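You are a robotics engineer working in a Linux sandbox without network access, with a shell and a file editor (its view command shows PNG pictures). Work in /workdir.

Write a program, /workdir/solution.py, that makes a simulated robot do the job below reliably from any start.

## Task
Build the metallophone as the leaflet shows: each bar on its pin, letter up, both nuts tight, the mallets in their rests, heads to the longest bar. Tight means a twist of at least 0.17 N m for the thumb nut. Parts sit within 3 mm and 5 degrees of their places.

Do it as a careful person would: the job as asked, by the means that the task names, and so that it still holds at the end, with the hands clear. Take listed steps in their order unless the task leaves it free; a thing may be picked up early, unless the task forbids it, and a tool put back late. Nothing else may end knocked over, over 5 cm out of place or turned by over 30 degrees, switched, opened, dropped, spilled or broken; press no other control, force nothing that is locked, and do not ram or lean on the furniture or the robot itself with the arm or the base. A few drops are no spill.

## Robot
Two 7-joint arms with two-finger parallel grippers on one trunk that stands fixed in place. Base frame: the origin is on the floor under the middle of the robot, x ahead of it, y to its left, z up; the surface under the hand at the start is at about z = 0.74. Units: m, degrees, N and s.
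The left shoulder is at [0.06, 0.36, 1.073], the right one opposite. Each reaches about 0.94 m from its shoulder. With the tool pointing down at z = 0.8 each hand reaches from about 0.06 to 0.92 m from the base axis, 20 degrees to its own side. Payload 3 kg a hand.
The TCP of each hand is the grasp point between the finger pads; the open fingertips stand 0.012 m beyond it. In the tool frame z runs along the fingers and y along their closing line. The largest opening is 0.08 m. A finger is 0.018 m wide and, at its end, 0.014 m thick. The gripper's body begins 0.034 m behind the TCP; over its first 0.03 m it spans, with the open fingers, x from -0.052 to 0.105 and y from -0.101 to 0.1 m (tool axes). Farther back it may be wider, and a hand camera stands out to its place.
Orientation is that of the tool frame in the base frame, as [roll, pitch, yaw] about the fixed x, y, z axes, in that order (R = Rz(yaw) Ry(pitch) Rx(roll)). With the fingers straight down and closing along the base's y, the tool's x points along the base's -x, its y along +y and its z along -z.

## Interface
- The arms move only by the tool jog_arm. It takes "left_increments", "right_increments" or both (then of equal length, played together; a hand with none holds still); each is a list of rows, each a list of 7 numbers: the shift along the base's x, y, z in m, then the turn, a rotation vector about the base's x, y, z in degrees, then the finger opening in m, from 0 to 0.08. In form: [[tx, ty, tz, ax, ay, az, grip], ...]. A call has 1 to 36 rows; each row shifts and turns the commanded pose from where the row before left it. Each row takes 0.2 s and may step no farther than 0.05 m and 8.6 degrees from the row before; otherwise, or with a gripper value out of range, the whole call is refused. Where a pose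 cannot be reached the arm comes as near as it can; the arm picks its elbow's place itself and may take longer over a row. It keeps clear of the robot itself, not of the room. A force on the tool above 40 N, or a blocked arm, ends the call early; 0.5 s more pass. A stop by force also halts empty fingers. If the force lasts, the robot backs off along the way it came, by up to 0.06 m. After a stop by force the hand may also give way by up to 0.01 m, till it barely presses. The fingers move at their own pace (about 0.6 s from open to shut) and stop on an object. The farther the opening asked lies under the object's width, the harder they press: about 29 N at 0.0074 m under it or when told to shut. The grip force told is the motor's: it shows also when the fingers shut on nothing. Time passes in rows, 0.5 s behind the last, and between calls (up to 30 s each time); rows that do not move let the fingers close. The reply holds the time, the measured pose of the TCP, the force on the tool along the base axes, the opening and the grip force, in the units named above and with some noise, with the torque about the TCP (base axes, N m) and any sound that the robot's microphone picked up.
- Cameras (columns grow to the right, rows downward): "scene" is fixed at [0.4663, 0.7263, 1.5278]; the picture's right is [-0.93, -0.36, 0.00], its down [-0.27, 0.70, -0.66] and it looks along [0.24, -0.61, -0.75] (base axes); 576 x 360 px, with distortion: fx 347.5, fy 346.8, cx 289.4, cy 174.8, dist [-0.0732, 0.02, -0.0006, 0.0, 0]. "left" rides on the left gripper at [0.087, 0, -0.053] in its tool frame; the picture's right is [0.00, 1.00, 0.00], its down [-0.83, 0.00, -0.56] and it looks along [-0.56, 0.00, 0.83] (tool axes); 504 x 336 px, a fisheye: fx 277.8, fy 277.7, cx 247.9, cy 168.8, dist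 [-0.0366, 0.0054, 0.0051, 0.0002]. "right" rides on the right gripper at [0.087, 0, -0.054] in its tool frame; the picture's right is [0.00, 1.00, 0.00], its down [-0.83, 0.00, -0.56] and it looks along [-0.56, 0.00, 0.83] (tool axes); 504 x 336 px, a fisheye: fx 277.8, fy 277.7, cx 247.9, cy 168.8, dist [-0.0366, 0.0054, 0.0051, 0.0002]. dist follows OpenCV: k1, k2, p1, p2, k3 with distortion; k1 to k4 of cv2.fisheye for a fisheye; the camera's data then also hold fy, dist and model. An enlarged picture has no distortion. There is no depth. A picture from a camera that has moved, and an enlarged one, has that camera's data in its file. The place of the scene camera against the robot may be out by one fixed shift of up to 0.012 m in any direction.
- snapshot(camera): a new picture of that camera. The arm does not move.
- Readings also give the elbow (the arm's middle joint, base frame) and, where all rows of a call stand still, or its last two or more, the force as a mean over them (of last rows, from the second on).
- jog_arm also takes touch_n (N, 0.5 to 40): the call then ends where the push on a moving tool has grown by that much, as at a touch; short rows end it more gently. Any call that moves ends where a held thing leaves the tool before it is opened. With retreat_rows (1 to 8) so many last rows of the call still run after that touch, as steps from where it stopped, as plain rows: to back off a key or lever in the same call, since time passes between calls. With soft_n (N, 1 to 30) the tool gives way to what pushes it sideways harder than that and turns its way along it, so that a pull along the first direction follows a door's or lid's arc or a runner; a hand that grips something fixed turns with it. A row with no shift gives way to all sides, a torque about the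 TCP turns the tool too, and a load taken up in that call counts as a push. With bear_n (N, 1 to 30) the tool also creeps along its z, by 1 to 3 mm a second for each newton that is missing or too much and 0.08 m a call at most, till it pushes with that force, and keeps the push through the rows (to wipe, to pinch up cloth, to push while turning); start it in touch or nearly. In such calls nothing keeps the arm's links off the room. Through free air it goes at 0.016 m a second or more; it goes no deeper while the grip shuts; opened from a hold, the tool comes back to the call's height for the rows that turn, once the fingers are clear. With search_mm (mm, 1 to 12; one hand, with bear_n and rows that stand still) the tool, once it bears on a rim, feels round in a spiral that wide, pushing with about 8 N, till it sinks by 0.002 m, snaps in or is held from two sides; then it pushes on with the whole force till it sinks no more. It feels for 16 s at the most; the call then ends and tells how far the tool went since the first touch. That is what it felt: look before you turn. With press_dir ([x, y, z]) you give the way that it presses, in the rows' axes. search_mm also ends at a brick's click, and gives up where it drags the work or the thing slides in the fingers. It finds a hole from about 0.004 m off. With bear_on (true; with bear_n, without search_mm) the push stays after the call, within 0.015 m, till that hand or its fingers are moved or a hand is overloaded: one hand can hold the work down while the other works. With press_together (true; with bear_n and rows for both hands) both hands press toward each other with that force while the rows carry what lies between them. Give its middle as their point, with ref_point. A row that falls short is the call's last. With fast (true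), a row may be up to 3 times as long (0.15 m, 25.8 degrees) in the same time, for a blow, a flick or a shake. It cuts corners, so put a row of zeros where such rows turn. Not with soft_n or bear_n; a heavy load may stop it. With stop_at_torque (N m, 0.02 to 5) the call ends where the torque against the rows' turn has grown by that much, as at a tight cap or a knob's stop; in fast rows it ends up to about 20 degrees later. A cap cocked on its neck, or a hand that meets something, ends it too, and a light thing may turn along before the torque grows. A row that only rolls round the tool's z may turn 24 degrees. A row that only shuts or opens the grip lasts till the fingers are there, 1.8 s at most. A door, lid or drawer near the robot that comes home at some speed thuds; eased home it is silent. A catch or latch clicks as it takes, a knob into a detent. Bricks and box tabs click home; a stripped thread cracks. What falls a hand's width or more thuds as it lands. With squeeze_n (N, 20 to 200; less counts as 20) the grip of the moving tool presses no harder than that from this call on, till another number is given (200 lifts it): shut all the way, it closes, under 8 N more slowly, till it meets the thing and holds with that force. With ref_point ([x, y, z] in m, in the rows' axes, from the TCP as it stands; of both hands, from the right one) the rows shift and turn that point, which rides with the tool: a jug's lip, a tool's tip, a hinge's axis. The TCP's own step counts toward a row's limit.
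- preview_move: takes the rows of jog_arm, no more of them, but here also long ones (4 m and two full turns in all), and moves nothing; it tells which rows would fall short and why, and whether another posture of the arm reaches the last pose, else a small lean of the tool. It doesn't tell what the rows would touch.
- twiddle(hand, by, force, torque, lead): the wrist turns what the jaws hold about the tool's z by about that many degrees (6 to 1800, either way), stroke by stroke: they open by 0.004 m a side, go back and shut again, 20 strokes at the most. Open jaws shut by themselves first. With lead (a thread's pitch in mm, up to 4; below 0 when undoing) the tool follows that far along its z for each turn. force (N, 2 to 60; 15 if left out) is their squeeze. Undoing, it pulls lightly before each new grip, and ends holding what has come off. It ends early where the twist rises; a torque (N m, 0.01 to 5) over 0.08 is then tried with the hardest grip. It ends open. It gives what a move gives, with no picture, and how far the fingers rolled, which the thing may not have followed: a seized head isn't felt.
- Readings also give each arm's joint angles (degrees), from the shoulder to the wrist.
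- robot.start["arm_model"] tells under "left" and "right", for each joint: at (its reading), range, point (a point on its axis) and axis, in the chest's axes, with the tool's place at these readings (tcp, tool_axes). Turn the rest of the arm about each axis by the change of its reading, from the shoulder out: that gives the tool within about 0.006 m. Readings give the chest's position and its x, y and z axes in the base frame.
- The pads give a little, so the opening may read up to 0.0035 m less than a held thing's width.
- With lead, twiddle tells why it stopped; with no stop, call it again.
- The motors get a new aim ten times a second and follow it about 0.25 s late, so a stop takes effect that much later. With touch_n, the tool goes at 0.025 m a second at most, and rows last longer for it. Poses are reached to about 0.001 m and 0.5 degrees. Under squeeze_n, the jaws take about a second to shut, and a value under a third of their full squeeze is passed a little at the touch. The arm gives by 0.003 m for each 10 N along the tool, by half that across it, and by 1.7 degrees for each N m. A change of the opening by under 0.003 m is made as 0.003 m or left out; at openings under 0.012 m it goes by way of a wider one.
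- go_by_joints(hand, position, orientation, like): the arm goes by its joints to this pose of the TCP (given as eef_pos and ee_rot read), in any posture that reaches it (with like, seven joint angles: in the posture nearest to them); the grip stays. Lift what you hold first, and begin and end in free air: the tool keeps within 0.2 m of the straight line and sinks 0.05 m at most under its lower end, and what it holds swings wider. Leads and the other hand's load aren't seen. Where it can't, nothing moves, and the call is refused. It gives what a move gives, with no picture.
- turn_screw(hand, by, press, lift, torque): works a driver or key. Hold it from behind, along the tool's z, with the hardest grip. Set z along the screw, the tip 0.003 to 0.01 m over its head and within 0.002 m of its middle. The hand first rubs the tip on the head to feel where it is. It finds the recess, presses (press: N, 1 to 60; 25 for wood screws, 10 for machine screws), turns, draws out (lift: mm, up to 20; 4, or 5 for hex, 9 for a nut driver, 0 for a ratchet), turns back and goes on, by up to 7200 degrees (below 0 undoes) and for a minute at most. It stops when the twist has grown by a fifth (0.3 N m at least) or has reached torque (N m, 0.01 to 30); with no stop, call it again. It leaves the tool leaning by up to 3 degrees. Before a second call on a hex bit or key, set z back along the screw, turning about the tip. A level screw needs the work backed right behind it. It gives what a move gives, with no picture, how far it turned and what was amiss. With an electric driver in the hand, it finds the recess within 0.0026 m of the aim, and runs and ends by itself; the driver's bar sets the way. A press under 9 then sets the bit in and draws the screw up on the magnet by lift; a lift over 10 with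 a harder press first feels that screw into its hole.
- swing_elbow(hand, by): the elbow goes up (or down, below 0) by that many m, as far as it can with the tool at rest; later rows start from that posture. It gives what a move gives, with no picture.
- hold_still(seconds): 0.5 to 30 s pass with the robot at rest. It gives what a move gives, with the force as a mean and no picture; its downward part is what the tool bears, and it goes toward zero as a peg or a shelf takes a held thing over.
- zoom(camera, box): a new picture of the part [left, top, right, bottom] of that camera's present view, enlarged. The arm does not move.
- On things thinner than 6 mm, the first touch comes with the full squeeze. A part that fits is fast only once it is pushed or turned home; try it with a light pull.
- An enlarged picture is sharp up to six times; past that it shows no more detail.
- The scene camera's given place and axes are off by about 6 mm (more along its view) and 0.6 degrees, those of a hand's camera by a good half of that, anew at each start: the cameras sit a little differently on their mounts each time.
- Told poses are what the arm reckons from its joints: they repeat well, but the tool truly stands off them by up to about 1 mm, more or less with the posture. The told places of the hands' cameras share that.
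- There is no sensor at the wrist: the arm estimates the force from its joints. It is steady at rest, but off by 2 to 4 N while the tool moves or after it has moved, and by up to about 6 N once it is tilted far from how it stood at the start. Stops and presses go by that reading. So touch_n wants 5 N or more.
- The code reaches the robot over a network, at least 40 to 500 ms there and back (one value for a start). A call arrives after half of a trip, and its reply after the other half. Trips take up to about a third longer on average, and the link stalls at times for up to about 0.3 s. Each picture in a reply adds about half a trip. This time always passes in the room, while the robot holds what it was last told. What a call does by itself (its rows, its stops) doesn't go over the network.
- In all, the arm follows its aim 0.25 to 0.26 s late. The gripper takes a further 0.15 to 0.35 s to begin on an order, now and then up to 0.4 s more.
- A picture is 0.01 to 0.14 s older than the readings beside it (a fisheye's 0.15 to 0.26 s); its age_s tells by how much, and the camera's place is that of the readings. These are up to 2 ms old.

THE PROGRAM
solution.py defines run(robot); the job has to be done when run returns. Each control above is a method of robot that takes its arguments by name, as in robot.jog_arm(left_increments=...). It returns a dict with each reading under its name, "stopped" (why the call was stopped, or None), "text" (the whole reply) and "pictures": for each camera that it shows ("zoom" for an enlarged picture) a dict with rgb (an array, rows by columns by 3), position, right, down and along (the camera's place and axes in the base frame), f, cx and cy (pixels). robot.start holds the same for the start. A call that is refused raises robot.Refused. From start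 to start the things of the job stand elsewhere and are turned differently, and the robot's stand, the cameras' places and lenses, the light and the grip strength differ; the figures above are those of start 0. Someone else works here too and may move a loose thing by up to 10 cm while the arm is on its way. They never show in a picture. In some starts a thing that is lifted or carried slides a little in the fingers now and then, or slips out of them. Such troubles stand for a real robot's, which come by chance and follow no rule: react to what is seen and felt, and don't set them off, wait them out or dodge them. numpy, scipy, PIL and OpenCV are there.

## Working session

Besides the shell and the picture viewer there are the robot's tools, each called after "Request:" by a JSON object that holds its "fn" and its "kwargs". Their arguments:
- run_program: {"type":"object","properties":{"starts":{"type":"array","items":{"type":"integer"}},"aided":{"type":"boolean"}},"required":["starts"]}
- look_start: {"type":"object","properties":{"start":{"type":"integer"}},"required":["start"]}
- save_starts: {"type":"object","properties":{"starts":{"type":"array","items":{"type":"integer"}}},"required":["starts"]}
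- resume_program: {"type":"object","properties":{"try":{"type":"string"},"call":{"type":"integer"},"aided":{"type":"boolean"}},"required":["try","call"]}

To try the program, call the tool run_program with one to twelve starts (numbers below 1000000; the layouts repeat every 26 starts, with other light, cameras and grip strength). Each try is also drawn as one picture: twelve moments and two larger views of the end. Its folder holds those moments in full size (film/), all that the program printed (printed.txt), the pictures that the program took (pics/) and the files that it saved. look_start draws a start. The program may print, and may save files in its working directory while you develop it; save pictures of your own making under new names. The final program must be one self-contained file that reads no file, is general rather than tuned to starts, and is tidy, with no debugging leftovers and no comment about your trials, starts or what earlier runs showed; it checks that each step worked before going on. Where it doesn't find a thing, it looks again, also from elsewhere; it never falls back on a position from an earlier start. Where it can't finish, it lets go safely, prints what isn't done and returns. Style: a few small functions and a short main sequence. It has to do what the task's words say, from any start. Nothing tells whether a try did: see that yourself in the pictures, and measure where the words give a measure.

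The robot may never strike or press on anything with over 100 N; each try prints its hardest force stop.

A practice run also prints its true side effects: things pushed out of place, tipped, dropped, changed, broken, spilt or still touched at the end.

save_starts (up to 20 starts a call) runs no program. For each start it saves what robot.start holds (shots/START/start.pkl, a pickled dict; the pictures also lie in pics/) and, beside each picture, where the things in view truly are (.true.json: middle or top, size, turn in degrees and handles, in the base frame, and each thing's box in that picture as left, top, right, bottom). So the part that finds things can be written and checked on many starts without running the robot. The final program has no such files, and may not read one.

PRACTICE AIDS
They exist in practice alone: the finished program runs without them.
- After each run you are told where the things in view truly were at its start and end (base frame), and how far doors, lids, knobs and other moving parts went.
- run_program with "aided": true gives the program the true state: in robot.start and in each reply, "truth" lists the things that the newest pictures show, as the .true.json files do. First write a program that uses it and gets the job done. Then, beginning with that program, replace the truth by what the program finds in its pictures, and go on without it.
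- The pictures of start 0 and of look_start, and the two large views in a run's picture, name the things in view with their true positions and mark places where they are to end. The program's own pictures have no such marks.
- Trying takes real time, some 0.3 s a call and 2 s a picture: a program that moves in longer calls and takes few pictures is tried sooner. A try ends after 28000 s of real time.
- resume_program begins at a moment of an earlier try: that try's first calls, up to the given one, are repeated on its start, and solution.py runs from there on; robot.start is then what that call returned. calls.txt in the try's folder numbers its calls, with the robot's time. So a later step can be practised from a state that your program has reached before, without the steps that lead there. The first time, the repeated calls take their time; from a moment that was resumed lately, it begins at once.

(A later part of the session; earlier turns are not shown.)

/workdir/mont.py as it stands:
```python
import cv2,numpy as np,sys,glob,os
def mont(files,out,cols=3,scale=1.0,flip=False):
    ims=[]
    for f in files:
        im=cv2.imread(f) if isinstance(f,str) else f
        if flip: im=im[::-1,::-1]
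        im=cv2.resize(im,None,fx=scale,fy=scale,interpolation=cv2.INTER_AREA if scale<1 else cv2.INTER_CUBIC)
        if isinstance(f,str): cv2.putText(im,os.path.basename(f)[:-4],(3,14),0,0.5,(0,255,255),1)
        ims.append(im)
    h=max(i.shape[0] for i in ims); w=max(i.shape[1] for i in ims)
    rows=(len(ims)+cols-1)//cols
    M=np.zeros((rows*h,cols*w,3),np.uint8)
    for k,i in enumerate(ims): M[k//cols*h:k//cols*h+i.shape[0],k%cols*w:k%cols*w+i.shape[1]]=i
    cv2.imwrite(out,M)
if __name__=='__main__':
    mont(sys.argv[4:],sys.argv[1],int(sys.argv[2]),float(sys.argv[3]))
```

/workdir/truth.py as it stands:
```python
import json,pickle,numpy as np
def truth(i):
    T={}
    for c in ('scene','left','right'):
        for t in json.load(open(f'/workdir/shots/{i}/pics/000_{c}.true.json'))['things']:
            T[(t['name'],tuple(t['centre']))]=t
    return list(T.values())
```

```bash
cd /workdir && cat src/g_job.py src/z_dev.py
```

```text
# ---------------------------------------------------------------- choosing a grasp

PLAY = 0.0055   # how much wider than a part the fingers come down, and open to let go
LONG = ("rail", "strip")    # these go over both studs
DROPS = dict(nut=0.0058, mallet=0.004)  # how far over its seat a nut's thread takes, and a rest's notch takes over


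def crowding(T, opening, boxes):
    """How many points of a hand at T lie inside the boxes."""
    points = []
    for box, half in hand_boxes(T, opening):
        grid = np.meshgrid(*[np.linspace(-h, h, 2 + int(h / 0.004)) for h in half[:2]], [-half[2], 0.003 - half[2], 0])
        points.append(apply(box, np.stack(grid, -1).reshape(-1, 3)))
    points = np.vstack(points)
    return sum(np.all(np.abs(apply(inv(box), points)) < half, 1).sum() for box, half in boxes
               if np.linalg.norm(box[:3, 3] - T[:3, 3]) < np.linalg.norm(half) + 0.15)


def lowest_release(part, T, boxes):
    """How far over T the hand has to stay for its fingers to clear the boxes, shut and open."""
    for drop in np.linspace(0.013, 0, 27):
        if any(crowding(raised(T, drop - 0.001), part.width + more, boxes) for more in (0, PLAY)):
            break
    return drop


def grasps(part):
    """Ways to hold the part, as (cost, the hand's pose in the part's axes)."""
    line = pose_mm(0, WALL_Y, yaw=WALL_YAW) if part.kind == "frame" else np.eye(4)
    turns, leans = (part.turns, (0,)) if part.kind == "nut" else ((0, 180), (0, 12, 22, 30, -12, -22))
    for (i, x), (j, tips), turn, lean in product(enumerate(part.holds), enumerate(part.tips), turns, leans):
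        z = tips + 12 * np.cos(np.radians(lean)) + 7 * abs(np.sin(np.radians(lean)))
        cost = 14 * i + (abs(x) - part.holds[0]) ** 2 / 60 + 50 * j + max(lean, -1.5 * lean)
        cost += 60 * (part.kind in ("bar", "mallet") and turn != 0)     # the camera is to see the hole, or the head
        yield cost, line @ pose_mm(x, 0, z, yaw=turn, pitch=-lean)


def choose(bench, part, goals, failed=()):
    """The best (arm, grasp, goal) among the goals (cost, pose); hand poses that have failed come last."""
    here, options = settled(part.pose), []
    for arm, (cost, grasp) in product(bench.arms, grasps(part)):
        start = here @ grasp
        if arm.reaches(start) and arm.reaches(raised(start, 0.06)):
            cost += 100 * sum(np.linalg.norm(gap(start, T) / spread(8, 20)) < 1 for T in failed)
            cost += 30 * abs(start[1, 1]) * (part.kind == "nut")        # along a tray there is more room than across it
            for extra, goal in goals:
                if arm.reaches(goal @ grasp):
                    (a, wrist_a), (b, wrist_b) = arm.heading(start), arm.heading(goal @ grasp)
                    options.append((cost + extra + abs(a - b) / 20 + max(wrist_a, wrist_b) / 50, arm, grasp, goal))
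    if not options:
        raise Unfinished(f"the {part.name} is out of reach")
    floor = np.clip(here[2, 3] - 0.004 * (part.kind == "mallet"), TABLE - 0.002, TABLE + 0.0055)
    boxes = bench.solids(but=part) + bench.surroundings + [(pose((0.8, 0, floor - 0.5)), np.array([1, 1, 0.5]))]
    best = (np.inf,)
    for cost, arm, grasp, goal in sorted(options, key=lambda option: option[0]):
        if cost >= best[0]:
            break
        hits = (crowding(here @ grasp, part.width + PLAY, boxes + part.model.solids(here))
                + crowding(raised(goal @ grasp, 0.0125), part.width, boxes))
        best = min(best, (cost + 150 * np.log1p(hits), arm, grasp, goal), key=lambda option: option[0])
    log("choose", part.name, round(best[0]), best[1].side, best[2], best[3], best[1].joints)  #dev
    return best[1:]


# ---------------------------------------------------------------- handling a part

def focus(part, T, hand):
    """Where to look closely: at the part, between the fingers and the camera."""
    return T[:3, 3] if part.kind == "nut" else apply(hand, (0.04, 0, hand[:3, 2] @ (T - hand)[:3, 3]))


def pick(bench, arm, part, grasp):
    """Looks at the part while coming down and grips it; gives its pose in the hand."""
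    views = look_over(bench, arm, part, part.sights, 0.08)
    bench.use(arm)
    expected = settled(part.pose)
    for height, arm.opening, reaches in ((0.07, WIDE, (6, 20)), (0.028, part.width + 0.03, (2, 6))):
        hand = settled(part.pose) @ grasp
        if not arm.travel(raised(hand, height)):
            raise Mishap("the hand didn't get there")
        latest = arm.look(focus(part, part.pose, hand), 0.12)
        views += latest
        if not (measure(bench, part, views, reaches, more=other_ways(part))
                and support(part.model, part.pose, latest, bench.solids(but=part)) > part.sure - 0.1):
            raise Mishap("it isn't where it was", part)
        if np.degrees(np.linalg.norm(gap(expected, part.pose)[3:])) > 12:
            raise Mishap("it lies otherwise than it seemed")
    if part.kind == "bar": log("letter", part.name, np.array([lettering(part, T, v) for v in views for T in (part.pose, part.pose @ pose(yaw=180))]))  #dev
    hand = settled(part.pose) @ grasp
    arm.grip(part.width + PLAY)
    arm.feel(hand, 0.005)
    if arm.at[2, 3] > hand[2, 3] + 0.001:
        log("blocked", (gap(hand, arm.at) / spread(1, 1)).round(1), arm.force)  #dev
        if (inv(settled(part.pose)) @ arm.at)[2, 3] > (part.tips[-1] + 14) * MM:
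            raise Mishap("the fingers met something", part)
        arm.move(raised(hand, arm.at[2, 3] + 0.001 - hand[2, 3]))
    arm.grip(0)
    log("gripped", arm.width, inv(arm.at) @ part.pose, (gap(hand, arm.at) / spread(1, 1)).round(1), arm.force)  #dev
    check_grip(arm, part)
    held, planned = inv(arm.at) @ part.pose, inv(grasp)
    return pose((held - planned)[:3, 3] * (1, 0, 1)) @ planned


def holds(arm, part):
    return abs(arm.width - part.width) < 0.004


def check_grip(arm, part):
    if not holds(arm, part):
        raise Mishap("it isn't in the fingers", part)


def check_hold(bench, arm, part, held):
    """Looks at the held part; gives its pose in the hand and the pictures."""
    check_grip(arm, part)
    part.pose = arm.at @ held
    views = arm.look(focus(part, part.pose, arm.at), 0.12)
    if not measure(bench, part, views, (2, 6, 14), HELD):
        raise Mishap("it has moved in the fingers", part)
    log("held", inv(arm.at) @ part.pose)  #dev
    return inv(arm.at) @ part.pose, views


def anchor(bench, part, views):
    """The frame's pose as far as this part goes: bars go by the pin rail, and nuts by their stud."""
    if not measure(bench, bench.frame, views):
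        raise Mishap("the frame isn't where it was", bench.frame)
    frame, rail = bench.frame.pose, bench.rail
    if part.kind == "bar" and measure(bench, rail, views, [1.4], [CLOSE]):
        return rail.pose @ inv(rail.seat)
    if part.kind == "nut":
        return find_stud(bench, part, views) @ inv(part.seat)
    return frame


def miss(part, goal):
    """How far off, sideways, the part would come down where it matters."""
    xs = {"rail": (-STUD_X, STUD_X), "strip": (-STUD_X, STUD_X), "mallet": (-50, 85), "nut": (0,)}.get(part.kind, (0, 35))
    points = np.outer(xs, (MM, 0, 0))
    return np.linalg.norm((apply(part.pose, points) - apply(goal, points))[:, :2], axis=1).max()


def comes_free(arm):
    """Lifts a nut and moves it to both sides; tells whether what lies beside it stays behind rather than comes along."""
    spots = np.dstack([*np.mgrid[16:46, -25:26], np.full((30, 51), -12)]) * MM

    def hues(view, hand):
        return view.read(view.tints[..., 0] - view.tints[..., 1], apply(hand, spots))

    start, lifted, changes = arm.at, raised(arm.aim, 0.022), []
    before = hues(arm.look()[0], start)
    arm.move(lifted, 0.01)
    for aside in (-9, 9):
        arm.move(lifted @ pose_mm(0, aside), 0.01)
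        view = arm.look()[0]
        changes.append([np.abs(hues(view, hand) - before).mean() for hand in (start, arm.at)])
    on_table, at_hand = np.mean(changes, 0)
    log("comes_free", np.array([on_table, at_hand]) * 100)  #dev
    return on_table < max(at_hand, 0.12)


def carry(arm, part, goal):
    start = arm.aim
    if part.kind != "nut":
        arm.move(raised(start, 0.02), 0.01)
    elif not comes_free(arm):
        set_down(arm, part, start)
        raise Unfinished("a thumb nut is stuck fast to its tray")
    check_grip(arm, part)
    if not arm.travel(goal):
        raise Mishap("the hand didn't get there", part)


def line_up(bench, arm, part, held, place):
    """Brings the held part over its seat by eye; gives its pose in the hand and the seat's pose."""
    for attempt in range(5):
        held, views = check_hold(bench, arm, part, held)
        goal = anchor(bench, part, views) @ place
        log("align", round(miss(part, goal) * 1000, 2), (gap(goal, part.pose) / spread(1, 1)).round(2))  #dev
        if attempt and miss(part, goal) < (0.6 + 0.15 * attempt) * MM:
            break
        if attempt:
            arm.move(raised(arm.aim, 0.006))
        arm.move(raised(goal @ inv(held), part.hover))
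    return held, goal


def insert(bench, arm, part, held, place):
    """Lowers the held part onto its seat, or as near over it as the fingers can go.

    The eye is least sure along its line of sight, so further attempts aim a little nearer and farther.
    """
    for attempt, nearer in enumerate((0, 1.3, -1.3, 0)):
        held, goal = line_up(bench, arm, part, held, place)
        hand = goal @ inv(held) @ pose_mm(nearer)
        arm.move(raised(hand, part.hover))
        drop = max(DROPS.get(part.kind, 0), lowest_release(part, hand, bench.solids(but=part)))
        if part.kind in LONG:
            arm.stir(raised(hand, 0.07 - place[2, 3]), (2 + 0.7 * attempt) * MM)
        if part.kind not in LONG or arm.at[2, 3] < hand[2, 3] + 0.073 - place[2, 3]:
            arm.feel(raised(hand, drop))
        after, _ = check_hold(bench, arm, part, held)
        log("lowered", round(drop * 1000, 1), (gap(goal, part.pose) / spread(1, 1)).round(2), arm.force)  #dev
        if part.pose[2, 3] < goal[2, 3] + drop + 0.003 and tilt_of(inv(held) @ after) < 3:
            return
        held = after
        arm.move(raised(hand, part.hover + 0.012), 0.005)
    raise Mishap("it won't go onto its seat", part)


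def set_down(arm, part, hand):
    """Lowers the held part till it stands, with the hand at about this pose."""
    arm.travel(raised(hand, 0.035))
    arm.feel(hand)
    let_go(arm, part)


def let_go(arm, part):
    arm.grip(part.width + PLAY)
    arm.move(raised(arm.aim, 0.035), 0.01)


def in_place(bench, part):
    """Whether the part lies on its seat; if so it goes with the frame from now on."""
    seat = bench.frame.pose @ part.seat
    part.pose = min((part.pose @ pose(yaw=turn) for turn in part.turns), key=lambda T: np.linalg.norm(gap(seat, T)[3:]))
    off = gap(seat, part.pose) / spread(1, 1)
    log("offset", part.name, off.round(2))  #dev
    angle = np.abs(off[3:5] if part.kind == "nut" else off[4:]).max()
    aside, above = dict(mallet=(1.8, 3), nut=(5, 8), strip=(5, 6)).get(part.kind, (5, 4))   # on pins and studs, a miss is a gross one
    part.seated = np.hypot(*off[:2]) < aside and -7 < off[2] < above and angle < 4
    return part.seated


def recover(bench, arm, part, origin, mishap):
    """Puts back what the hand still holds, and looks for what has gone astray."""
    log("MISHAP", part.name, mishap)  #dev
    if arm.opening == 0 and arm.width > 0.003:
        part.pose = origin[0]
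        arm.move(raised(arm.aim, 0.02), 0.01)
        set_down(arm, part, origin[1])
    else:
        arm.move(raised(arm.aim, 0.04), 0.01)
    if mishap.lost:
        locate(bench, arm, mishap.lost)


# ---------------------------------------------------------------- the job

def bring_frame_near(bench):
    """Sets the frame between the trays, studs to the back, where both hands reach it."""
    frame = bench.frame
    if frame.pose is None:
        locate(bench, bench.arms[0], frame)
    ys = np.array([p.pose[1, 3] for p in bench.bars if p.pose is not None])
    goal = pose((0.68, (ys[ys > frame.pose[1, 3]].min() + ys[ys < frame.pose[1, 3]].max()) / 2, TABLE), -90)
    failed = []
    for _ in range(8):
        if np.linalg.norm(gap(goal, frame.pose) / spread(12, 4)) < 1:
            return
        arm, grasp, _ = choose(bench, frame, [(0, goal)], failed)
        origin = frame.pose, frame.pose @ grasp
        try:
            held = pick(bench, arm, frame, grasp)
        except Mishap as mishap:
            failed.append(origin[1])
            recover(bench, arm, frame, origin, mishap)
            continue
        hand = goal @ inv(held)
        if arm.move(raised(arm.aim, 0.032), 0.01) and holds(arm, frame):    # if it slips, it is set down where it is
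            arm.move(raised(hand, 0.032), 0.02)
        log("frame carried", arm.width)  #dev
        arm.move(raised(arm.aim, hand[2, 3] - arm.aim[2, 3]), 0.004, touch_n=16)
        frame.pose = arm.at @ held
        let_go(arm, frame)
        inspect(bench, arm, frame)
    raise Unfinished("the frame can't be brought within reach")


def install(bench, part):
    """Brings a part onto its seat, by way of its rest where it has to change hands.

    Nothing stops a mallet lengthwise, so a hand that has missed that way aims off by as much the next time.
    """
    failed, aim_off = [], dict.fromkeys(bench.arms, 0.0)
    for _ in range(10):
        if part.pose is None:
            locate(bench, bench.arms[0], part)
        frame = bench.frame.pose
        places = [(0, part.seat)] + [(45, part.rest)] * int(np.linalg.norm((frame @ part.rest - part.pose)[:2, 3]) > 0.03)
        arm, grasp, goal = choose(bench, part, [(cost, frame @ T @ pose(yaw=turn)) for cost, T in places for turn in part.turns], failed)
        place, origin = inv(frame) @ goal, (part.pose, settled(part.pose) @ grasp)
        try:
            held = pick(bench, arm, part, grasp)
            origin = part.pose, arm.at
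            if np.allclose(place[:3, 3], part.seat[:3, 3]):
                carry(arm, part, raised(goal @ inv(held), part.hover + (0.04 if part.kind in LONG else 0.014)))
                insert(bench, arm, part, held, place @ pose((aim_off[arm], 0, 0)))
                if part.kind == "nut":
                    arm.twiddle(900)
                let_go(arm, part)
            else:
                carry(arm, part, raised(goal @ inv(held), 0.035))
                set_down(arm, part, goal @ inv(check_hold(bench, arm, part, held)[0]))
            part.pose = bench.frame.pose @ place
            inspect(bench, arm, part)
            if in_place(bench, part):
                return
            if part.kind == "mallet":
                aim_off[arm] -= 0.7 * np.clip(gap(bench.frame.pose @ part.seat, part.pose)[0], -3 * MM, 3 * MM)
        except Mishap as mishap:
            failed.append(origin[1])
            recover(bench, arm, part, origin, mishap)
    raise Unfinished(f"the {part.name} isn't in its place")


def stands_twist(arm, nut):
    """Turns the nut on by small steps in the hardest grip, till the readings show it tight or its corners force the fingers apart."""
    arm.grip(nut.width + PLAY)
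    idle = np.mean([arm.turn(-1) for _ in range(8)])
    arm.grip(0)
    twists, widths = [0.0] * 4, []
    for _ in range(24):
        twists.append(arm.turn(-2) - idle)
        widths.append(arm.width)
        if np.mean(twists[-4:]) > TWIST or arm.width > min(widths) + 0.0007:
            log("idle", round(idle, 2))  #dev
            log("twists", np.array(twists[4:]), [round(w * 1000, 1) for w in widths])  #dev
            return True
    log("twists NOT", np.array(twists[4:]), [round(w * 1000, 1) for w in widths])  #dev
    return False


def tighten(bench, nut):
    """Runs a nut that is on its thread down onto the strip; one that doesn't look quite down has to stand the twist twice."""
    stood = 0
    for _ in range(6):
        arm = min(bench.arms, key=lambda a: np.linalg.norm(a.shoulder - nut.pose[:3, 3]))
        bench.use(arm).opening = nut.width + 2 * PLAY
        hand = pose((*nut.pose[:2, 3], (bench.frame.pose @ nut.seat)[2, 3] + 0.018), arm.easy_yaw(nut.pose) + 20)
        arm.travel(raised(hand, 0.02))
        arm.feel(hand)
        if not arm.twiddle(1080):
            arm.move(raised(hand, -0.002))
            arm.twiddle(900)
        arm.move(raised(hand, -0.002))
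        stood = stood + 1 if stands_twist(arm, nut) else 0
        let_go(arm, nut)
        inspect(bench, arm, nut)
        if not in_place(bench, nut):
            install(bench, nut)
        elif stood > (gap(bench.frame.pose @ nut.seat, nut.pose)[2] > 0.002):
            return
    raise Unfinished("a thumb nut isn't tight")


def fit_all(bench, parts):
    """Installs the parts in their order, and looks them over again, as one may have upset another."""
    for _ in range(3):
        for part in parts:
            if not part.seated:
                install(bench, part)
        for part in parts[:-1]:
            inspect(bench, bench.arms[0], part)
            in_place(bench, part)
        if all(part.seated for part in parts):
            return
    raise Unfinished("parts keep coming out of place")


def clear_hands(bench):
    for arm in bench.arms:
        if arm.opening == 0:
            arm.feel(raised(arm.aim, TABLE + 0.012 - arm.aim[2, 3]))
            arm.grip(arm.width + PLAY)
            arm.move(raised(arm.aim, 0.035), 0.01)
        arm.park()


def run(robot):
    bench = Bench(robot)
    try:
        survey(bench)
        bring_frame_near(bench)
        install(bench, bench.rail)
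        fit_all(bench, bench.bars)
        install(bench, bench.strip)
        for nut in bench.nuts:
            install(bench, nut)
            tighten(bench, nut)
        fit_all(bench, bench.mallets)
        print("The metallophone is built.")
    except (Unfinished, robot.Refused) as reason:
        print(f"Not done: {reason}. Not in place:", ", ".join(part.name for part in bench.parts if not part.seated) or "nothing")
    clear_hands(bench)


import os, pickle, time
_D = dict(t=0, n=0, k=0, truth=[], t0=time.time())
def _fmt(a):
    if isinstance(a, np.ndarray) and a.shape == (4, 4):
        e = Rotation.from_matrix(a[:3, :3]).as_euler("xyz", degrees=True)
        return "[%.1f %.1f %.1f|%.1f %.1f %.1f]" % (*(a[:3, 3] * 1000), *e)
    if isinstance(a, np.ndarray): return "(" + " ".join("%g" % round(float(v), 2) for v in a.ravel()) + ")"
    if isinstance(a, list): return "[" + " ".join(map(_fmt, a)) + "]"
    return str(a)
def log(*a):
    with open("log.txt", "a") as f: f.write("%d t%.0f " % (_D["n"], _D["t"]) + " ".join(map(_fmt, a)) + "\n")
def dbg_err(part, T):
    c = apply(T, (0, 0, dict(bar=3, frame=44.5, rail=16.5, strip=5, nut=6.5, mallet=0)[part.kind] * MM))
    near = [t for t in _D["truth"] if part.kind in t["name"] and "tray" not in t["name"] and (part.kind != "bar" or part.name.split()[0] in t["name"])]
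    if not near: return ""
    t = min(near, key=lambda t: np.linalg.norm(c - t["centre"]))
    return "err " + _fmt(((c - t["centre"]) * 1000).round(1)) + " tilt %s" % t.get("tilt")
def dbg_fit(part, views, T, guess, sure, hiders):
    _D["k"] += 1
    log("  fit#%d" % _D["k"], part.name, round(sure, 2), T, "d", (gap(guess, T) / spread(1, 1)).round(1), dbg_err(part, T))
    ims = []
    for v in views[-2:]:
        im = np.ascontiguousarray(v.lens["rgb"][..., ::-1]).copy()
        pl, out, off, cl, px = find_edges(v, part.model, T, 0.0015, hiders)
        for p, o, c, x in zip(v.pixels(pl), off, cl, px):
            cv2.circle(im, tuple(int(q) for q in np.round(p * 16)), 12, (0, 255, 0) if abs(o) < 2.5e-4 + .6 * x and c > .3 else (255, 0, 255), -1, cv2.LINE_AA, 4)
        ims.append(cv2.copyMakeBorder(im, 0, max(0, 504 - im.shape[0]), 0, max(0, 504 - im.shape[1]), 0)[:504, :504])
    cv2.imwrite("fit%03d.jpg" % _D["k"], np.hstack(ims))
    if _D["truth"]:
        pickle.dump(dict(name=part.name, T=T, guess=guess, hiders=hiders, truth=_D["truth"], views=[({**v.lens, "rgb": cv2.imencode(".png", v.lens["rgb"])[1]}, v.camera.mount, v.camera.cast, v.hand) for v in views]), open("fit%03d.pkl" % _D["k"], "wb"))
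class _Spy:
    def __init__(s, r): s.r = r; s.start = r.start; s.Refused = r.Refused
    def __getattr__(s, name):
        def call(**k):
            out = getattr(s.r, name)(**k); _D["n"] += 1; _D["t"] = out.get("time_s", _D["t"])
            if name == "snapshot" and out.get("truth"): _D["truth"] = out["truth"]
            if out.get("stopped"): log("STOP", name, out["stopped"][:90 if "as much as was asked" in out["stopped"] else 300])
            rest = [l for l in out.get("text", "").split("\n") if not l.startswith(("stops so far", "chest", "left_", "right_", "time_s", "left joints", "right joints", "stopped", "truth")) and l.strip()]
            if rest and name not in ("snapshot", "zoom"): log("TEXT", name, " / ".join(rest)[:500])
            return out
        return call
def dbg_checkpoint(bench, **more):
    state = dict(n=_D["n"], k=_D["k"], more=more, surroundings=bench.surroundings, parts=[(p.pose, p.seated) for p in [bench.frame] + bench.parts],
                 arms=[{**{k: v for k, v in vars(a).items() if k not in ("robot", "camera")}, "cam": vars(a.camera)} for a in bench.arms])
    pickle.dump(state, open("ck%d.pkl" % _D["n"], "wb")); log("CHECKPOINT", _D["n"])
def dbg_restore(robot, path):
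    import types
    state = pickle.load(open(path, "rb"))
    bench = _Bench(types.SimpleNamespace(start=pickle.load(open("/workdir/shots/0/start.pkl", "rb"))))
    for a, d in zip(bench.arms, state["arms"]):
        vars(a.camera).update(d.pop("cam")); vars(a).update(d); a.robot = _Spy(robot)
    for p, (p.pose, p.seated) in zip([bench.frame] + bench.parts, state["parts"]): pass
    bench.surroundings = state["surroundings"]; _D.update(n=state["n"], k=state["k"], more=state["more"])
    return bench
_Bench, _run, _install = Bench, run, install
def install(bench, part):
    if part.seated and "RESUME" in globals(): return
    log("=====", part.name); dbg_checkpoint(bench); _install(bench, part)
_tighten = tighten
def tighten(bench, nut):
    if "RESUME" in globals() and any(p.seated for p in bench.parts[bench.parts.index(nut) + 1:]): return
    _tighten(bench, nut)
_fit_all = fit_all
def fit_all(bench, parts):
    if "RESUME" in globals() and all(p.seated for p in parts): return
    _fit_all(bench, parts)
def run(robot):
    global Bench, survey, bring_frame_near
    if "RESUME" in globals():
        Bench = lambda r: dbg_restore(r, RESUME); survey = bring_frame_near = lambda b: None
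    else: Bench = lambda r: _Bench(_Spy(r))
    _run(robot); log("END real", round(time.time() - _D["t0"]))
```

```bash
cd /workdir && cat refit.py ed.py mk.sh res.sh summ.sh; ls; head -60 runs/041_start27/log.txt | cut -c1-220
```

```text
from dev import *
import dev
def load_fit(run,k):
    d=pickle.load(open(sorted(glob.glob(f'/workdir/runs/{run}_*')+glob.glob(f'/workdir/runs/{run}'))[0]+'/fit%03d.pkl'%k,'rb')); V=[]
    for lens,mount,cast,hand in d['views']:
        c=Camera(); c.mount,c.cast=mount,cast
        V.append(View({**lens,'rgb':cv2.imdecode(lens['rgb'],1)},c,hand))
    d['views']=V; d['part']=[p for p in list_parts()+[Part('frame',draw_frame(),14,(22,),(0,))] if p.name==d['name']][0]
    return d
def overlay(v,model,T,hiders=(),gain=1.0):
    im=np.clip(v.lens['rgb'][...,::-1]*gain,0,255).astype(np.uint8).copy()
    pl,out,off,cl,px=find_edges(v,model,T,0.0015,hiders)
    for p,o,c,x in zip(v.pixels(pl),off,cl,px):
        cv2.circle(im,tuple(int(q) for q in np.round(p*16)),10,(0,255,0) if abs(o)<2.5e-4+.6*x and c>.3 else (255,0,255) if c>.3 else (0,200,255),-1,cv2.LINE_AA,4)
    return cv2.copyMakeBorder(im,0,max(0,504-im.shape[0]),0,max(0,504-im.shape[1]),0)[:504,:504]
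def sheet(ims,n=3):
    ims=list(ims)
    while len(ims)%n and len(ims)>n: ims.append(ims[0]*0)
    cv2.imwrite('/workdir/tmp/m.png',np.vstack([np.hstack(ims[i:i+n]) for i in range(0,len(ims),n)]))
if __name__=='__main__':
    d=load_fit(sys.argv[1],int(sys.argv[2])); print([round(support(d['part'].model,d['T'],[v],d['hiders']),2) for v in d['views']])
    sheet(overlay(v,d['part'].model,d['T'],d['hiders'],1.3) for v in d['views'][-6:])
def sub(f,a,b):
    f='/workdir/src/'+f; s=open(f).read(); assert s.count(a)==1,(f,a,s.count(a)); open(f,'w').write(s.replace(a,b))
cd /workdir; cat src/[a-z]_*.py > solution.py; python3 -m pyflakes solution.py 2>/dev/null; python3 -c "import ast;ast.parse(open('solution.py').read())"
# usage: sh res.sh run ck  -> solution.py that resumes from that checkpoint
cd /workdir; sh mk.sh; echo "RESUME='$(ls -d /workdir/runs/$1_* /workdir/runs/$1 2>/dev/null | head -1)/ck$2.pkl'" >> solution.py; [ -n "$3" ] && cat $3 >> solution.py; true
# usage: sh summ.sh RUN  -> the notable lines of each log
for d in /workdir/runs/$1_*; do echo "## $(basename $d) $(tail -1 $d/log.txt | cut -c1-60) | $(tail -1 $d/printed.txt | cut -c1-100)"; grep -E "MISHAP|left the tool|sound|thud|crack|click|above 40|blocked arm|fell short|falls short" $d/log.txt | cut -c1-150 | head -${2:-12}; done
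cal0.py
cal1.py
cal2.py
col0.py
dev.py
dims.py
dims2.py
ed.py
exp.sh
lib0.py
mk.sh
mont.py
pics
probe.py
refit.py
res.sh
runs
shots
show.py
solution.py
src
start0
stats.py
summ.sh
t1.py
t_asm.py
t_choose.py
t_edges.py
t_find.py
t_fit.py
t_frame.py
t_mal.py
t_plan.py
t_rec.py
t_search.py
t_stud.py
t_sup.py
tmp
truth.py
vis0.py
14 t25 recognise red bar 1.09 [850.0 -253.0 752.0|1.3 2.0 0.5] err (3.1 -1 -2) tilt 0
14 t25 recognise orange bar 1.32 [676.9 285.4 754.0|0.5 0.3 -0.1] err (5 0.4 -0) tilt 0
14 t25 recognise yellow bar 1.25 [860.7 227.7 754.4|-0.5 0.1 -0.0] err (3.7 0.7 0.4) tilt 0
14 t25 recognise green bar 1.29 [660.2 -311.4 753.4|0.7 -0.6 -0.1] err (-1.8 -1.5 -0.6) tilt 0
14 t25 recognise teal bar 1.29 [861.1 285.1 754.5|0.4 -0.1 0.0] err (4.1 0.1 0.5) tilt 0
14 t25 recognise blue bar 1.12 [661.1 -252.4 751.9|0.5 -0.2 -0.2] err (-0.9 -0.4 -2.1) tilt 0
14 t25 recognise purple bar 1.26 [677.7 227.9 752.9|-0.5 0.5 -0.1] err (5.7 1 -1.1) tilt 0
14 t25 recognise white bar 1.16 [847.9 -312.0 753.5|1.1 1.6 0.2] err (1 -2.1 -0.5) tilt 0
34 t84 calibrate left (-0.83 -2.44 -2.65 0.29 -0.17 0.01) [0.9 0.79 0.98 0.87 0.96 0.94 0.95 0.78] [673.0 284.2 752.8|-0.0 -0.1 -0.2] [672.8 226.3 753.1|0.0 -0.0 -0.2] [858.9 283.4 751.9|0.0 -0.0 -0.2] [858.1 225.5 752.8
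55 t123 calibrate right (1.51 -1 1.23 -0.17 -0.14 0.1) [0.87 0.99 0.93 0.97 0.93 0.97 1.0 0.97] [661.8 -310.2 754.0|-0.0 -0.0 -0.2] [661.7 -251.7 753.8|-0.0 -0.0 -0.2] [847.8 -310.6 753.6|-0.0 -0.0 -0.1] [852.2 -252.2 75
55 t123 recognise frame 0.84 [739.1 -11.0 740.4|0.0 0.0 -5.1] err (-0.9 -4 0.9) tilt 0
55 t123 recognise pin rail 1.09 [764.4 336.6 753.5|1.1 0.3 -0.2] err (-0.5 -1.7 -0) tilt 0
55 t123 recognise red bar 1.09 [850.6 -252.9 751.9|1.2 2.0 0.4] err (3.7 -1 -2.1) tilt 0
55 t123 recognise orange bar 1.32 [671.9 283.6 753.8|0.5 0.5 -0.3] err (-0 -1.4 -0.2) tilt 0
55 t123 recognise yellow bar 1.25 [855.3 225.5 753.8|-0.6 0.4 -0.2] err (-1.7 -1.5 -0.2) tilt 0
55 t123 recognise green bar 1.29 [661.0 -310.7 752.6|0.7 -0.6 -0.2] err (-1 -0.7 -1.4) tilt 0
55 t123 recognise teal bar 1.29 [855.4 282.9 754.2|0.4 0.3 -0.1] err (-1.6 -2.1 0.2) tilt 0
55 t123 recognise blue bar 1.11 [662.0 -251.8 751.3|0.3 -0.1 -0.3] err (0 0.2 -2.7) tilt 0
55 t123 recognise purple bar 1.26 [672.6 226.1 752.8|-0.5 0.6 -0.2] err (0.6 -0.9 -1.2) tilt 0
55 t123 recognise white bar 1.16 [848.2 -311.8 753.5|1.0 1.6 0.0] err (1.3 -1.9 -0.5) tilt 0
55 t123 recognise keeper strip 1.31 [754.2 -364.6 751.2|-0.0 -0.6 -0.3] err (-0.8 -1.6 -2.8) tilt 0
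55 t123 recognise thumb nut 1.25 [608.4 380.4 742.7|0.3 0.3 0.0] err (0.4 -0.6 -1.8) tilt 0
55 t123 recognise thumb nut 1.19 [596.8 -407.2 742.9|0.0 0.0 0.0] err (-1.2 -0.2 -1.6) tilt 0
55 t123 recognise mallet 1.29 [752.7 -410.7 756.4|-0.0 -0.6 -0.2] err (-2.3 -1.7 -1.6) tilt 9
55 t123 recognise mallet 1.0 [764.3 382.2 755.7|-0.0 -0.1 -0.2] err (-0.7 -1.8 -2.3) tilt 9
55 t123 choose frame 6 left [0.0 1.3 34.0|0.0 0.0 -174.8] [680.0 -13.2 740.0|0.0 0.0 -90.0] [-1.0 17.3 -18.3 104.2 6.5 59.3 -21.9]
61 t169   fit#1 frame 0.41 [740.2 -10.7 740.0|-0.0 -0.0 -5.3] d (1 0.4 -0.4 -0 -0 -0.3) err (0.2 -3.7 0.5) tilt 0
66 t176   fit#2 frame 0.41 [740.3 -10.8 739.7|-0.0 -0.0 -5.4] d (0.1 -0.1 -0.3 -0 -0 -0) err (0.3 -3.8 0.2) tilt 0
69 t185 gripped 0.0139 [0.3 1.5 -34.1|-0.0 -0.0 174.7] (-0.2 -0.2 0.1 -0 -0 0.1) (0.2 2.3 1.6)
71 t191 frame carried 0.0139
78 t200   fit#3 frame 0.42 [680.6 -12.9 739.7|-0.0 0.0 -90.1] d (0.1 0.6 -0.2 -0.1 -0.1 -0.1) err (-1.4 -0.9 0.2) tilt 0
78 t200 ===== pin rail
78 t200 CHECKPOINT 78
78 t200 choose pin rail 19 left [-19.0 0.0 6.0|0.0 0.0 180.0] [752.6 -13.0 773.7|-0.0 0.0 -90.1] [20.6 45.3 13.5 82.2 -11.6 54.2 -52.8]
82 t208   fit#4 pin rail 0.93 [766.3 337.0 753.0|0.1 -0.0 -0.3] d (1.9 0.4 -0.4 -0.9 -0.4 -0.1) err (1.2 -1 -0.5) tilt 0
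87 t217   fit#5 pin rail 0.95 [766.2 337.1 753.1|0.0 -0.1 -0.3] d (-0 0.1 0.1 -0.1 -0.1 0) err (1.2 -0.9 -0.4) tilt 0
90 t229 gripped 0.0176 [-18.7 0.3 -6.1|-0.2 -0.1 179.9] (-0.3 -0.2 0.1 -0.2 -0 0.1) (-0.4 0.4 1.1)
95 t236   fit#6 pin rail 0.98 [752.4 -13.0 875.4|-0.1 -0.7 -89.9] d (0.1 0.2 0.8 -0.1 -0.4 0.1) err (0.4 -0.8 -0.1) tilt 1
95 t236 held [-18.8 -0.2 -5.3|-0.1 -0.4 -179.9]
95 t236   fit#7 frame 0.51 [680.0 -12.6 739.7|0.0 0.0 -90.1] d (-0.3 -0.6 -0 0 -0 0) err (-2 -0.6 0.2) tilt 0
95 t236 align 0.86 (0.29 0.4 101.68 -0.08 -0.75 0.14)
98 t241   fit#8 pin rail 0.98 [752.3 -12.5 834.2|0.1 -0.0 -89.9] d (0.3 -0.1 -0.5 -0 0 0) err (0.2 -1.5 -0.3) tilt 0
98 t241 held [-19.0 -0.0 -5.9|-0.1 -0.4 -179.9]
98 t241   fit#9 frame 0.56 [679.9 -12.7 739.6|0.0 0.0 -90.0] d (0.1 -0.1 -0.1 -0 0 0) err (-2.1 -0.7 0.1) tilt 0
98 t241 align 0.78 (-0.22 0.39 60.63 0.12 -0 0.12)
102 t248   fit#10 pin rail 0.99 [752.5 -12.8 835.2|0.0 -0.1 -90.0] d (0.2 0.3 0.1 -0.1 -0.1 -0.1) err (0.5 -1.8 -0.3) tilt 0
102 t248 held [-19.2 -0.4 -5.7|-0.2 -0.5 -180.0]
102 t248   fit#11 frame 0.54 [680.4 -12.9 739.4|0.0 0.0 -90.0] d (0.2 0.5 -0.2 -0 -0 0) err (-1.6 -0.9 -0.1) tilt 0
102 t248 align 0.22 (-0.09 0.13 61.86 0 -0.08 0.03)
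110 t287   fit#12 pin rail 0.98 [752.4 -12.7 780.9|-0.0 -0.0 -90.0] d (0 0.1 0.1 -0 0.1 0) err (0.4 -1.7 -0.6) tilt 0
110 t287 held [-19.2 -0.5 -5.6|-0.2 -0.4 -180.0]
110 t287 lowered 7.0 (-0.19 0.04 7.51 -0.04 -0.01 0.03) (0.5 0.7 -0.1)
116 t296   fit#13 frame 0.46 [680.2 -12.7 739.7|-0.0 -0.0 -90.0] d (-0.1 -0.2 0.3 -0 -0 0.1) err (-1.8 -0.7 0.2) tilt 0
116 t296   fit#14 pin rail 0.46 [749.6 -11.4 778.2|-0.9 0.4 -90.2] d (-1.4 -2.8 4.9 -0.9 0.4 -0.2) err (8.8 -0.6 11.7) tilt 47
119 t302 recognise pin rail 0.66 [749.7 -6.8 781.2|-1.6 -3.9 89.9] err (8.2 3 14.7) tilt 47
122 t314   fit#15 frame 0.43 [680.4 -12.6 739.7|0.0 0.0 -90.1] d (-0.1 0.2 -0.1 0 0 -0.1) err (-1.6 -0.6 0.2) tilt 0
122 t314   fit#16 pin rail 0.51 [748.8 1.9 798.8|-4.2 -3.1 90.0] d (9.9 0.4 17 -2.6 0.7 0.1) err (6.6 12 32.2) tilt 47
122 t314 offset pin rail (-14.59 -3.58 25.13 4.19 3.13 -0)
122 t314 choose pin rail 0 right [19.0 0.0 6.0|0.0 0.0 0.0] [752.4 -12.7 773.7|0.0 0.0 -90.1] [-20.3 16.6 3.0 104.2 -1.0 59.3 -17.1]
126 t329   fit#17 pin rail 0.37 [746.1 10.1 800.3|3.7 0.7 -90.2] d (-8.3 -2.6 1.2 -0.5 -2.4 -0.1) err (4.1 20.9 33.7) tilt 47
```

```bash
cd /workdir && grep -n "" runs/041_start36/log.txt | awk -F: '$1>1' | grep -A75 "^[0-9]*:330 .*CHECKPOINT" | cut -c1-240; ls tmp | head -100
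```

```text
219:330 t642 CHECKPOINT 330
220:330 t642 choose blue bar 2 right [0.0 0.0 11.0|0.0 0.0 0.0] [721.2 30.7 788.8|0.0 0.0 0.3] [-20.1 16.5 2.8 104.2 -0.8 59.2 -17.1]
221:335 t663   fit#94 blue bar 0.91 [661.4 -158.4 753.9|-0.1 -0.3 0.4] d (0.9 -0.4 1.3 -0.1 -1 -0.1) err (-1.6 -0.4 -0.1) tilt 0
222:340 t668   fit#95 blue bar 0.89 [661.5 -158.2 754.3|0.4 -0.6 0.4] d (0 0.2 0.4 0.5 -0.3 0) err (-1.6 -0.2 0.3) tilt 0
223:340 t668 letter blue bar (0.57 0.1 0.59 0.06 0.19 0.26 0.19 0.24)
224:343 t676 gripped 0.0241 [-0.3 -0.2 -10.7|0.3 -0.6 0.2] (0.3 0.2 -0.3 0.1 -0 -0.2) (0.3 0.4 1.9)
225:346 t681 STOP jog_arm stopped in row 5 (right hand): the held thing left the tool; the commanded pose is now the measured one
226:346 t681 MISHAP blue bar the hand didn't get there
227:350 t685 recognise blue bar 0.89 [683.1 -152.2 747.5|1.2 -0.1 127.0] err (-2.9 0.9 -6.5) tilt 176
228:350 t685 choose blue bar 88 right [-25.0 0.0 12.7|0.0 -22.0 0.0] [721.2 30.7 788.8|0.0 0.0 0.3] [-10.1 37.8 35.7 81.7 -22.6 67.7 -151.9]
229:355 t697   fit#96 blue bar 0.72 [685.2 -153.5 753.7|1.0 1.0 128.0] d (-2.3 -0.8 6.2 -0.2 1.1 1) err (-0.8 -0.4 -0.3) tilt 176
230:360 t702   fit#97 blue bar 0.6 [685.3 -153.7 754.2|0.5 1.5 128.0] d (-0.2 0.1 0.6 -0.5 0.5 -0) err (-0.8 -0.6 0.2) tilt 176
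231:360 t702 letter blue bar (0.03 0.02 0.03 0.03 0.15 0.05 0.14 0.05)
232:363 t710 gripped 0.0241 [18.5 0.1 -21.2|0.4 23.9 -0.0] (-0.2 -0.2 -0.1 0.1 -0.4 -0) (-1.1 -0.4 2.8)
233:370 t723   fit#98 blue bar 0.65 [720.5 30.1 822.3|0.1 1.7 -0.9] d (-0.7 -0.5 -0 -0 1.5 -1) err (-1.4 0.1 0.3) tilt 176
234:370 t723 held [17.8 -0.5 -21.0|-0.4 23.5 -1.1]
235:370 t723   fit#99 frame 0.59 [679.0 86.8 740.0|-0.0 -0.0 -90.1] d (0.7 -1.9 -0.8 0 -0 -0.4) err (-1 -0.2 0.5) tilt 0
236:370 t723   fit#100 pin rail 0.85 [751.7 86.6 774.9|-0.2 0.2 -90.1] d (-0.2 0.2 -0 0 0 0.1) err (-0.2 -0.5 1.4) tilt 0
237:370 t723 align 0.95 (0.69 0.66 33.5 -0.13 1.56 -0.84)
238:373 t730   fit#101 blue bar 0.65 [719.5 29.8 808.8|0.2 0.1 0.0] d (0.2 0.1 0 -0 0.1 -0) err (-1.5 -0.2 0.8) tilt 177
239:373 t730 held [17.9 -0.4 -21.0|-0.5 23.6 -1.2]
240:373 t730   fit#102 frame 0.66 [679.0 86.8 741.0|-0.0 -0.0 -90.1] d (-0 -0.1 1 -0 0 0) err (-1 -0.2 1.5) tilt 0
241:373 t730   fit#103 pin rail 0.83 [751.6 86.8 776.0|-0.2 0.2 -90.0] d (-0.2 -0 -0 0 0 0) err (-0.3 -0.2 2.5) tilt 0
242:373 t730 align 0.06 (-0.12 0.05 18.92 -0.04 -0.04 0.05)
243:377 t738   fit#104 blue bar 0.65 [720.2 30.3 803.9|0.3 -0.9 0.3] d (0.3 0.3 3.3 -0 -0.5 0.2) err (-1.8 0.3 1.9) tilt 176
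244:377 t738 held [19.5 -0.1 -18.2|-0.4 23.1 -1.0]
245:377 t738 lowered 7.5 (0.6 0.54 14.02 0.04 -1.07 0.35) (1.1 -0.9 3.6)
246:380 t741   fit#105 blue bar 0.65 [719.7 30.8 824.3|0.2 -0.5 0.2] d (0.1 0 -0.3 -0 -0.2 0.1) err (-1.3 -0.2 1.3) tilt 176
247:380 t741 held [19.5 -0.1 -18.4|-0.4 22.9 -0.9]
248:380 t741   fit#106 frame 0.69 [678.8 87.0 741.1|-0.0 -0.0 -90.1] d (-0.2 -0.1 0.1 -0 0 -0) err (-1.2 0 1.6) tilt 0
249:380 t741   fit#107 pin rail 0.87 [751.4 87.1 776.0|-0.2 0.2 -90.0] d (-0 -0.1 -0 0 0 0) err (-0.6 0 2.5) tilt 0
250:380 t741 align 0.99 (0.22 0.92 34.42 -0.07 -0.72 0.25)
251:383 t747   fit#108 blue bar 0.65 [719.5 30.0 809.3|0.0 -0.0 -0.1] d (-0.1 0.2 0.1 -0 -0.2 0) err (-1.5 -0 1.3) tilt 177
252:383 t747 held [19.4 0.1 -18.3|-0.4 22.7 -0.9]
253:383 t747   fit#109 frame 0.67 [678.9 86.8 741.4|-0.0 -0.0 -90.1] d (0.2 0.1 0.3 0 -0 0) err (-1.1 -0.2 1.9) tilt 0
254:383 t747   fit#110 pin rail 0.81 [751.5 87.3 776.3|-0.2 0.2 -90.0] d (-0.3 0 -0 0 0 -0) err (-0.5 0.2 2.8) tilt 0
255:383 t747 align 0.27 (-0.07 -0.16 19.12 -0.2 -0.22 -0.05)
256:387 t755   fit#111 blue bar 0.64 [721.4 30.4 804.0|0.2 -0.6 -0.2] d (0.2 -0 1.5 -0 -0.4 0) err (-0.7 0.4 2) tilt 175
257:387 t755 held [20.1 0.1 -17.0|-0.4 22.3 -0.9]
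258:387 t755 lowered 9.5 (1.82 0.27 13.79 -0.02 -0.79 -0.17) (0.1 -2.3 4.5)
259:390 t758   fit#112 blue bar 0.65 [720.8 29.9 823.3|0.1 -0.4 -0.3] d (-0 0 0.1 -0 -0.3 -0) err (-1.2 -0.1 2.3) tilt 176
260:390 t758 held [20.1 0.1 -16.9|-0.4 22.0 -0.9]
261:390 t758   fit#113 frame 0.68 [678.6 87.3 741.1|-0.0 -0.0 -90.1] d (-0.4 -0.2 -0.3 -0 0 0) err (-1.3 0.3 1.6) tilt 0
262:390 t758   fit#114 pin rail 0.87 [751.3 87.4 776.0|-0.2 0.2 -90.0] d (0.3 0.1 -0 0 0 0) err (-0.6 0.3 2.5) tilt 0
263:390 t758 align 1.56 (1.34 -0.32 33.45 -0.14 -0.59 -0.25)
264:393 t764   fit#115 blue bar 0.65 [719.2 30.4 809.4|0.2 0.1 0.3] d (0.2 0.1 0 -0 -0.3 0) err (-0.8 0.4 2.4) tilt 176
265:393 t764 held [20.4 0.2 -17.0|-0.4 21.7 -0.9]
266:393 t764   fit#116 frame 0.65 [678.8 87.0 740.7|-0.0 -0.0 -90.1] d (0.3 0.2 -0.3 0 -0 -0) err (-1.2 -0 1.2) tilt 0
267:393 t764   fit#117 pin rail 0.85 [751.5 87.1 775.7|-0.2 0.2 -90.0] d (0.1 -0 -0 0 0 0) err (-0.5 0 2.2) tilt 0
268:393 t764 align 0.66 (-0.34 0.48 19.84 -0.06 -0.1 0.32)
269:397 t771   fit#118 blue bar 0.64 [718.9 30.5 804.1|0.4 0.1 -0.1] d (-0.1 -0.3 -0.3 0 -0.1 -0.1) err (-1.1 0.5 2.1) tilt 177
270:397 t771 held [20.1 -0.1 -17.3|-0.4 21.6 -1.0]
271:397 t771 lowered 13.0 (-0.58 0.5 14.56 0.14 -0.12 -0.08) (0.8 -0.3 3.5)
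272:403 t779   fit#119 frame 0.71 [680.1 87.2 740.9|-0.0 -0.0 -90.1] d (-0.2 1.3 0.2 0 0 -0) err (0.1 0.2 1.4) tilt 0
273:403 t779   fit#120 blue bar 0.48 [723.2 29.9 788.8|-0.1 -0.1 2.5] d (4.5 -0 0.1 -0.1 -0.1 2.6) err (5.2 0.9 -8.2) tilt 167
274:406 t788 recognise blue bar 0.8 [712.9 40.9 777.8|0.9 2.7 -173.0] err (-5.2 11.9 -19.2) tilt 167
275:409 t794   fit#121 frame 0.55 [679.6 86.3 740.6|0.0 -0.0 -90.3] d (0.9 -0.5 -0.3 0 -0 -0.1) err (-0.4 -0.7 1.1) tilt 0
276:409 t794   fit#122 blue bar 0.43 [718.9 33.4 789.1|-2.5 4.8 -174.1] d (-5.5 8.4 10.9 -3.3 2.1 -1.1) err (0.6 4.2 -7.9) tilt 167
277:412 t801 recognise blue bar 0.79 [713.9 39.6 777.5|1.6 3.9 -174.5] err (-4.4 10.7 -19.5) tilt 167
278:415 t806   fit#123 frame 0.53 [679.6 86.4 740.1|0.0 -0.0 -90.2] d (-0.1 0 -0.5 -0 -0 0.1) err (-0.4 -0.6 0.6) tilt 0
279:415 t806   fit#124 blue bar 0.42 [718.5 32.3 790.6|-1.8 6.5 -175.6] d (-4.8 8 12.5 -3.3 2.6 -1.1) err (0.2 3.2 -6.4) tilt 167
280:418 t814 recognise blue bar 0.82 [713.9 39.7 777.6|0.8 3.3 -173.9] err (-4.3 10.7 -19.4) tilt 167
281:421 t819   fit#125 frame 0.54 [679.2 86.4 740.3|0.0 -0.0 -90.2] d (0 -0.4 0.2 0 -0 0) err (-0.8 -0.6 0.8) tilt 0
282:421 t819   fit#126 blue bar 0.45 [718.5 33.4 789.0|-2.4 4.9 -174.1] d (-4.5 6.9 11.1 -3.2 1.6 -0.1) err (0.2 4.3 -8) tilt 167
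283:424 t827 recognise blue bar 0.91 [714.1 39.3 778.0|-4.2 3.9 -173.5] err (-4.1 10.1 -19) tilt 167
284:425 t835 END real 2328
a.png
b.png
c.png
cal19.npy
cols.pkl
dims.pkl
e.py
e1.py
exp_drift.py
exp_m.py
exp_n.py
exp_tw.py
m.png
s134.png
s136.png
sc0.png
sc18.png
sc9.png
sol_013.py
src_025
src_038
v.py
x.py
x1.py
x2.py
```

```bash
cd /workdir && cat dev.py t_rec.py; ls runs/041_start27/pics | head -30; ls runs | tr '\n' ' '; df -h /workdir | tail -1
```

```text
import glob,os,json,pickle,sys
exec(''.join(open(f).read() for f in sorted(glob.glob('/workdir/src/[a-z]_*.py'))))
from truth import truth
from mont import mont
def true_pose(t):
    n=t['name']; c=np.array(t['centre'],float); y=t['yaw']
    if 'bar' in n: return n.split()[0],pose(c-[0,0,.003],y+90)
    if 'frame' in n: return 'frame',pose(c-[0,0,.0445],y)
    if 'rail' in n: return 'rail',pose(c-[0,0,.0165],y)
    if 'strip' in n: return 'strip',pose(c-[0,0,.005],y)
    if 'nut' in n: return 'nut',pose(c-[0,0,.0065],0)
    if 'mallet' in n: return 'mallet',pose(c,y+180)
    return 'tray',pose(c,y)
MODELS=dict(frame=draw_frame(),rail=draw_rail(),strip=draw_strip(),nut=draw_nut(),mallet=draw_mallet(),**{c:draw_bar(c) for c in BARS})
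def load_pic(path):
    d=json.load(open(path[:-4]+'.json')); d['rgb']=cv2.imread(path)[...,::-1].copy()
    return d
def overview_of(run,first=0):
    cams=dict(left=Camera(),right=Camera()); V=[]
    for f in [f for f in sorted(glob.glob(run+'/pics/*_left.png')+glob.glob(run+'/pics/*_right.png')) if '000_' not in f][first:first+5]:
        p=load_pic(f); side='left' if 'left' in f else 'right'
        hand=told_pose(p)@inv(pose((.087,0,.053))@np.r_[np.c_[np.array([[0,-1,0],[-.83,0,.56],[-.56,0,-.83]]).T,[0,0,0]],[[0,0,0,1]]])
        V.append(View(p,cams[side],hand_boxes(hand,.08)[:5]))
    for c in cams.values(): c.balance([v for v in V if v.camera is c])
    return V
from t_search import *
import dev,types
for run in sorted(glob.glob('runs/01[123]_start*'))+sys.argv[1:]:
    i=int(run.split('start')[1]); V=views_of(run) if int(run[5:8])<13 else overview_of(run)
    s=pickle.load(open(f'shots/{i%26}/start.pkl','rb')); b=Bench(types.SimpleNamespace(start=s)); T=[true_pose(t) for t in truth(i%26)]; out=[]
    for p in [b.frame]+b.parts:
        L=[]; dev.log=lambda *a: L.append(a[2])
        recognise(b,p,V); k=p.name.split()[0] if p.kind=='bar' else p.kind
        e='--' if p.pose is None else '%.0f'%(1000*min(np.linalg.norm((G-p.pose)[:2,3]) for n,G in T if n==k))
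        out.append(f'{k[:3]} {L[0]:.2f}/{e}')
    print(i,' '.join(out))
000_left.json
000_left.png
000_right.json
000_right.png
000_scene.json
000_scene.png
005_left.json
005_left.png
007_left.json
007_left.png
010_left.json
010_left.png
015_right.json
015_right.png
018_right.json
018_right.png
024_left.json
024_left.png
025_zoom.json
025_zoom.png
030_left.json
030_left.png
031_zoom.json
031_zoom.png
036_left.json
036_left.png
037_zoom.json
037_zoom.png
042_left.json
042_left.png
025_start0 025_start13 025_start17 025_start5 026_start13 027_start0 027_start13 027_start3 027_start5 028_start5 029_start5 030_start5 031_start1 031_start12 031_start16 031_start2 031_start23 031_start24 031_start6 031_start8 032_start16 033_start16 034_start16 035_start16 036_start16 037_start16 038_start16 039_start10 039_start11 039_start14 039_start15 039_start17 039_start18 039_start19 039_start4 039_start7 039_start9 040_start16 040_start18 040_start20 040_start21 040_start22 040_start25 040_start5 040_start7 041_start26 041_start27 041_start28 041_start29 041_start30 041_start31 041_start32 041_start33 041_start34 041_start35 041_start36 041_start43 /dev/vda        252G   13G   69G  16% /
```

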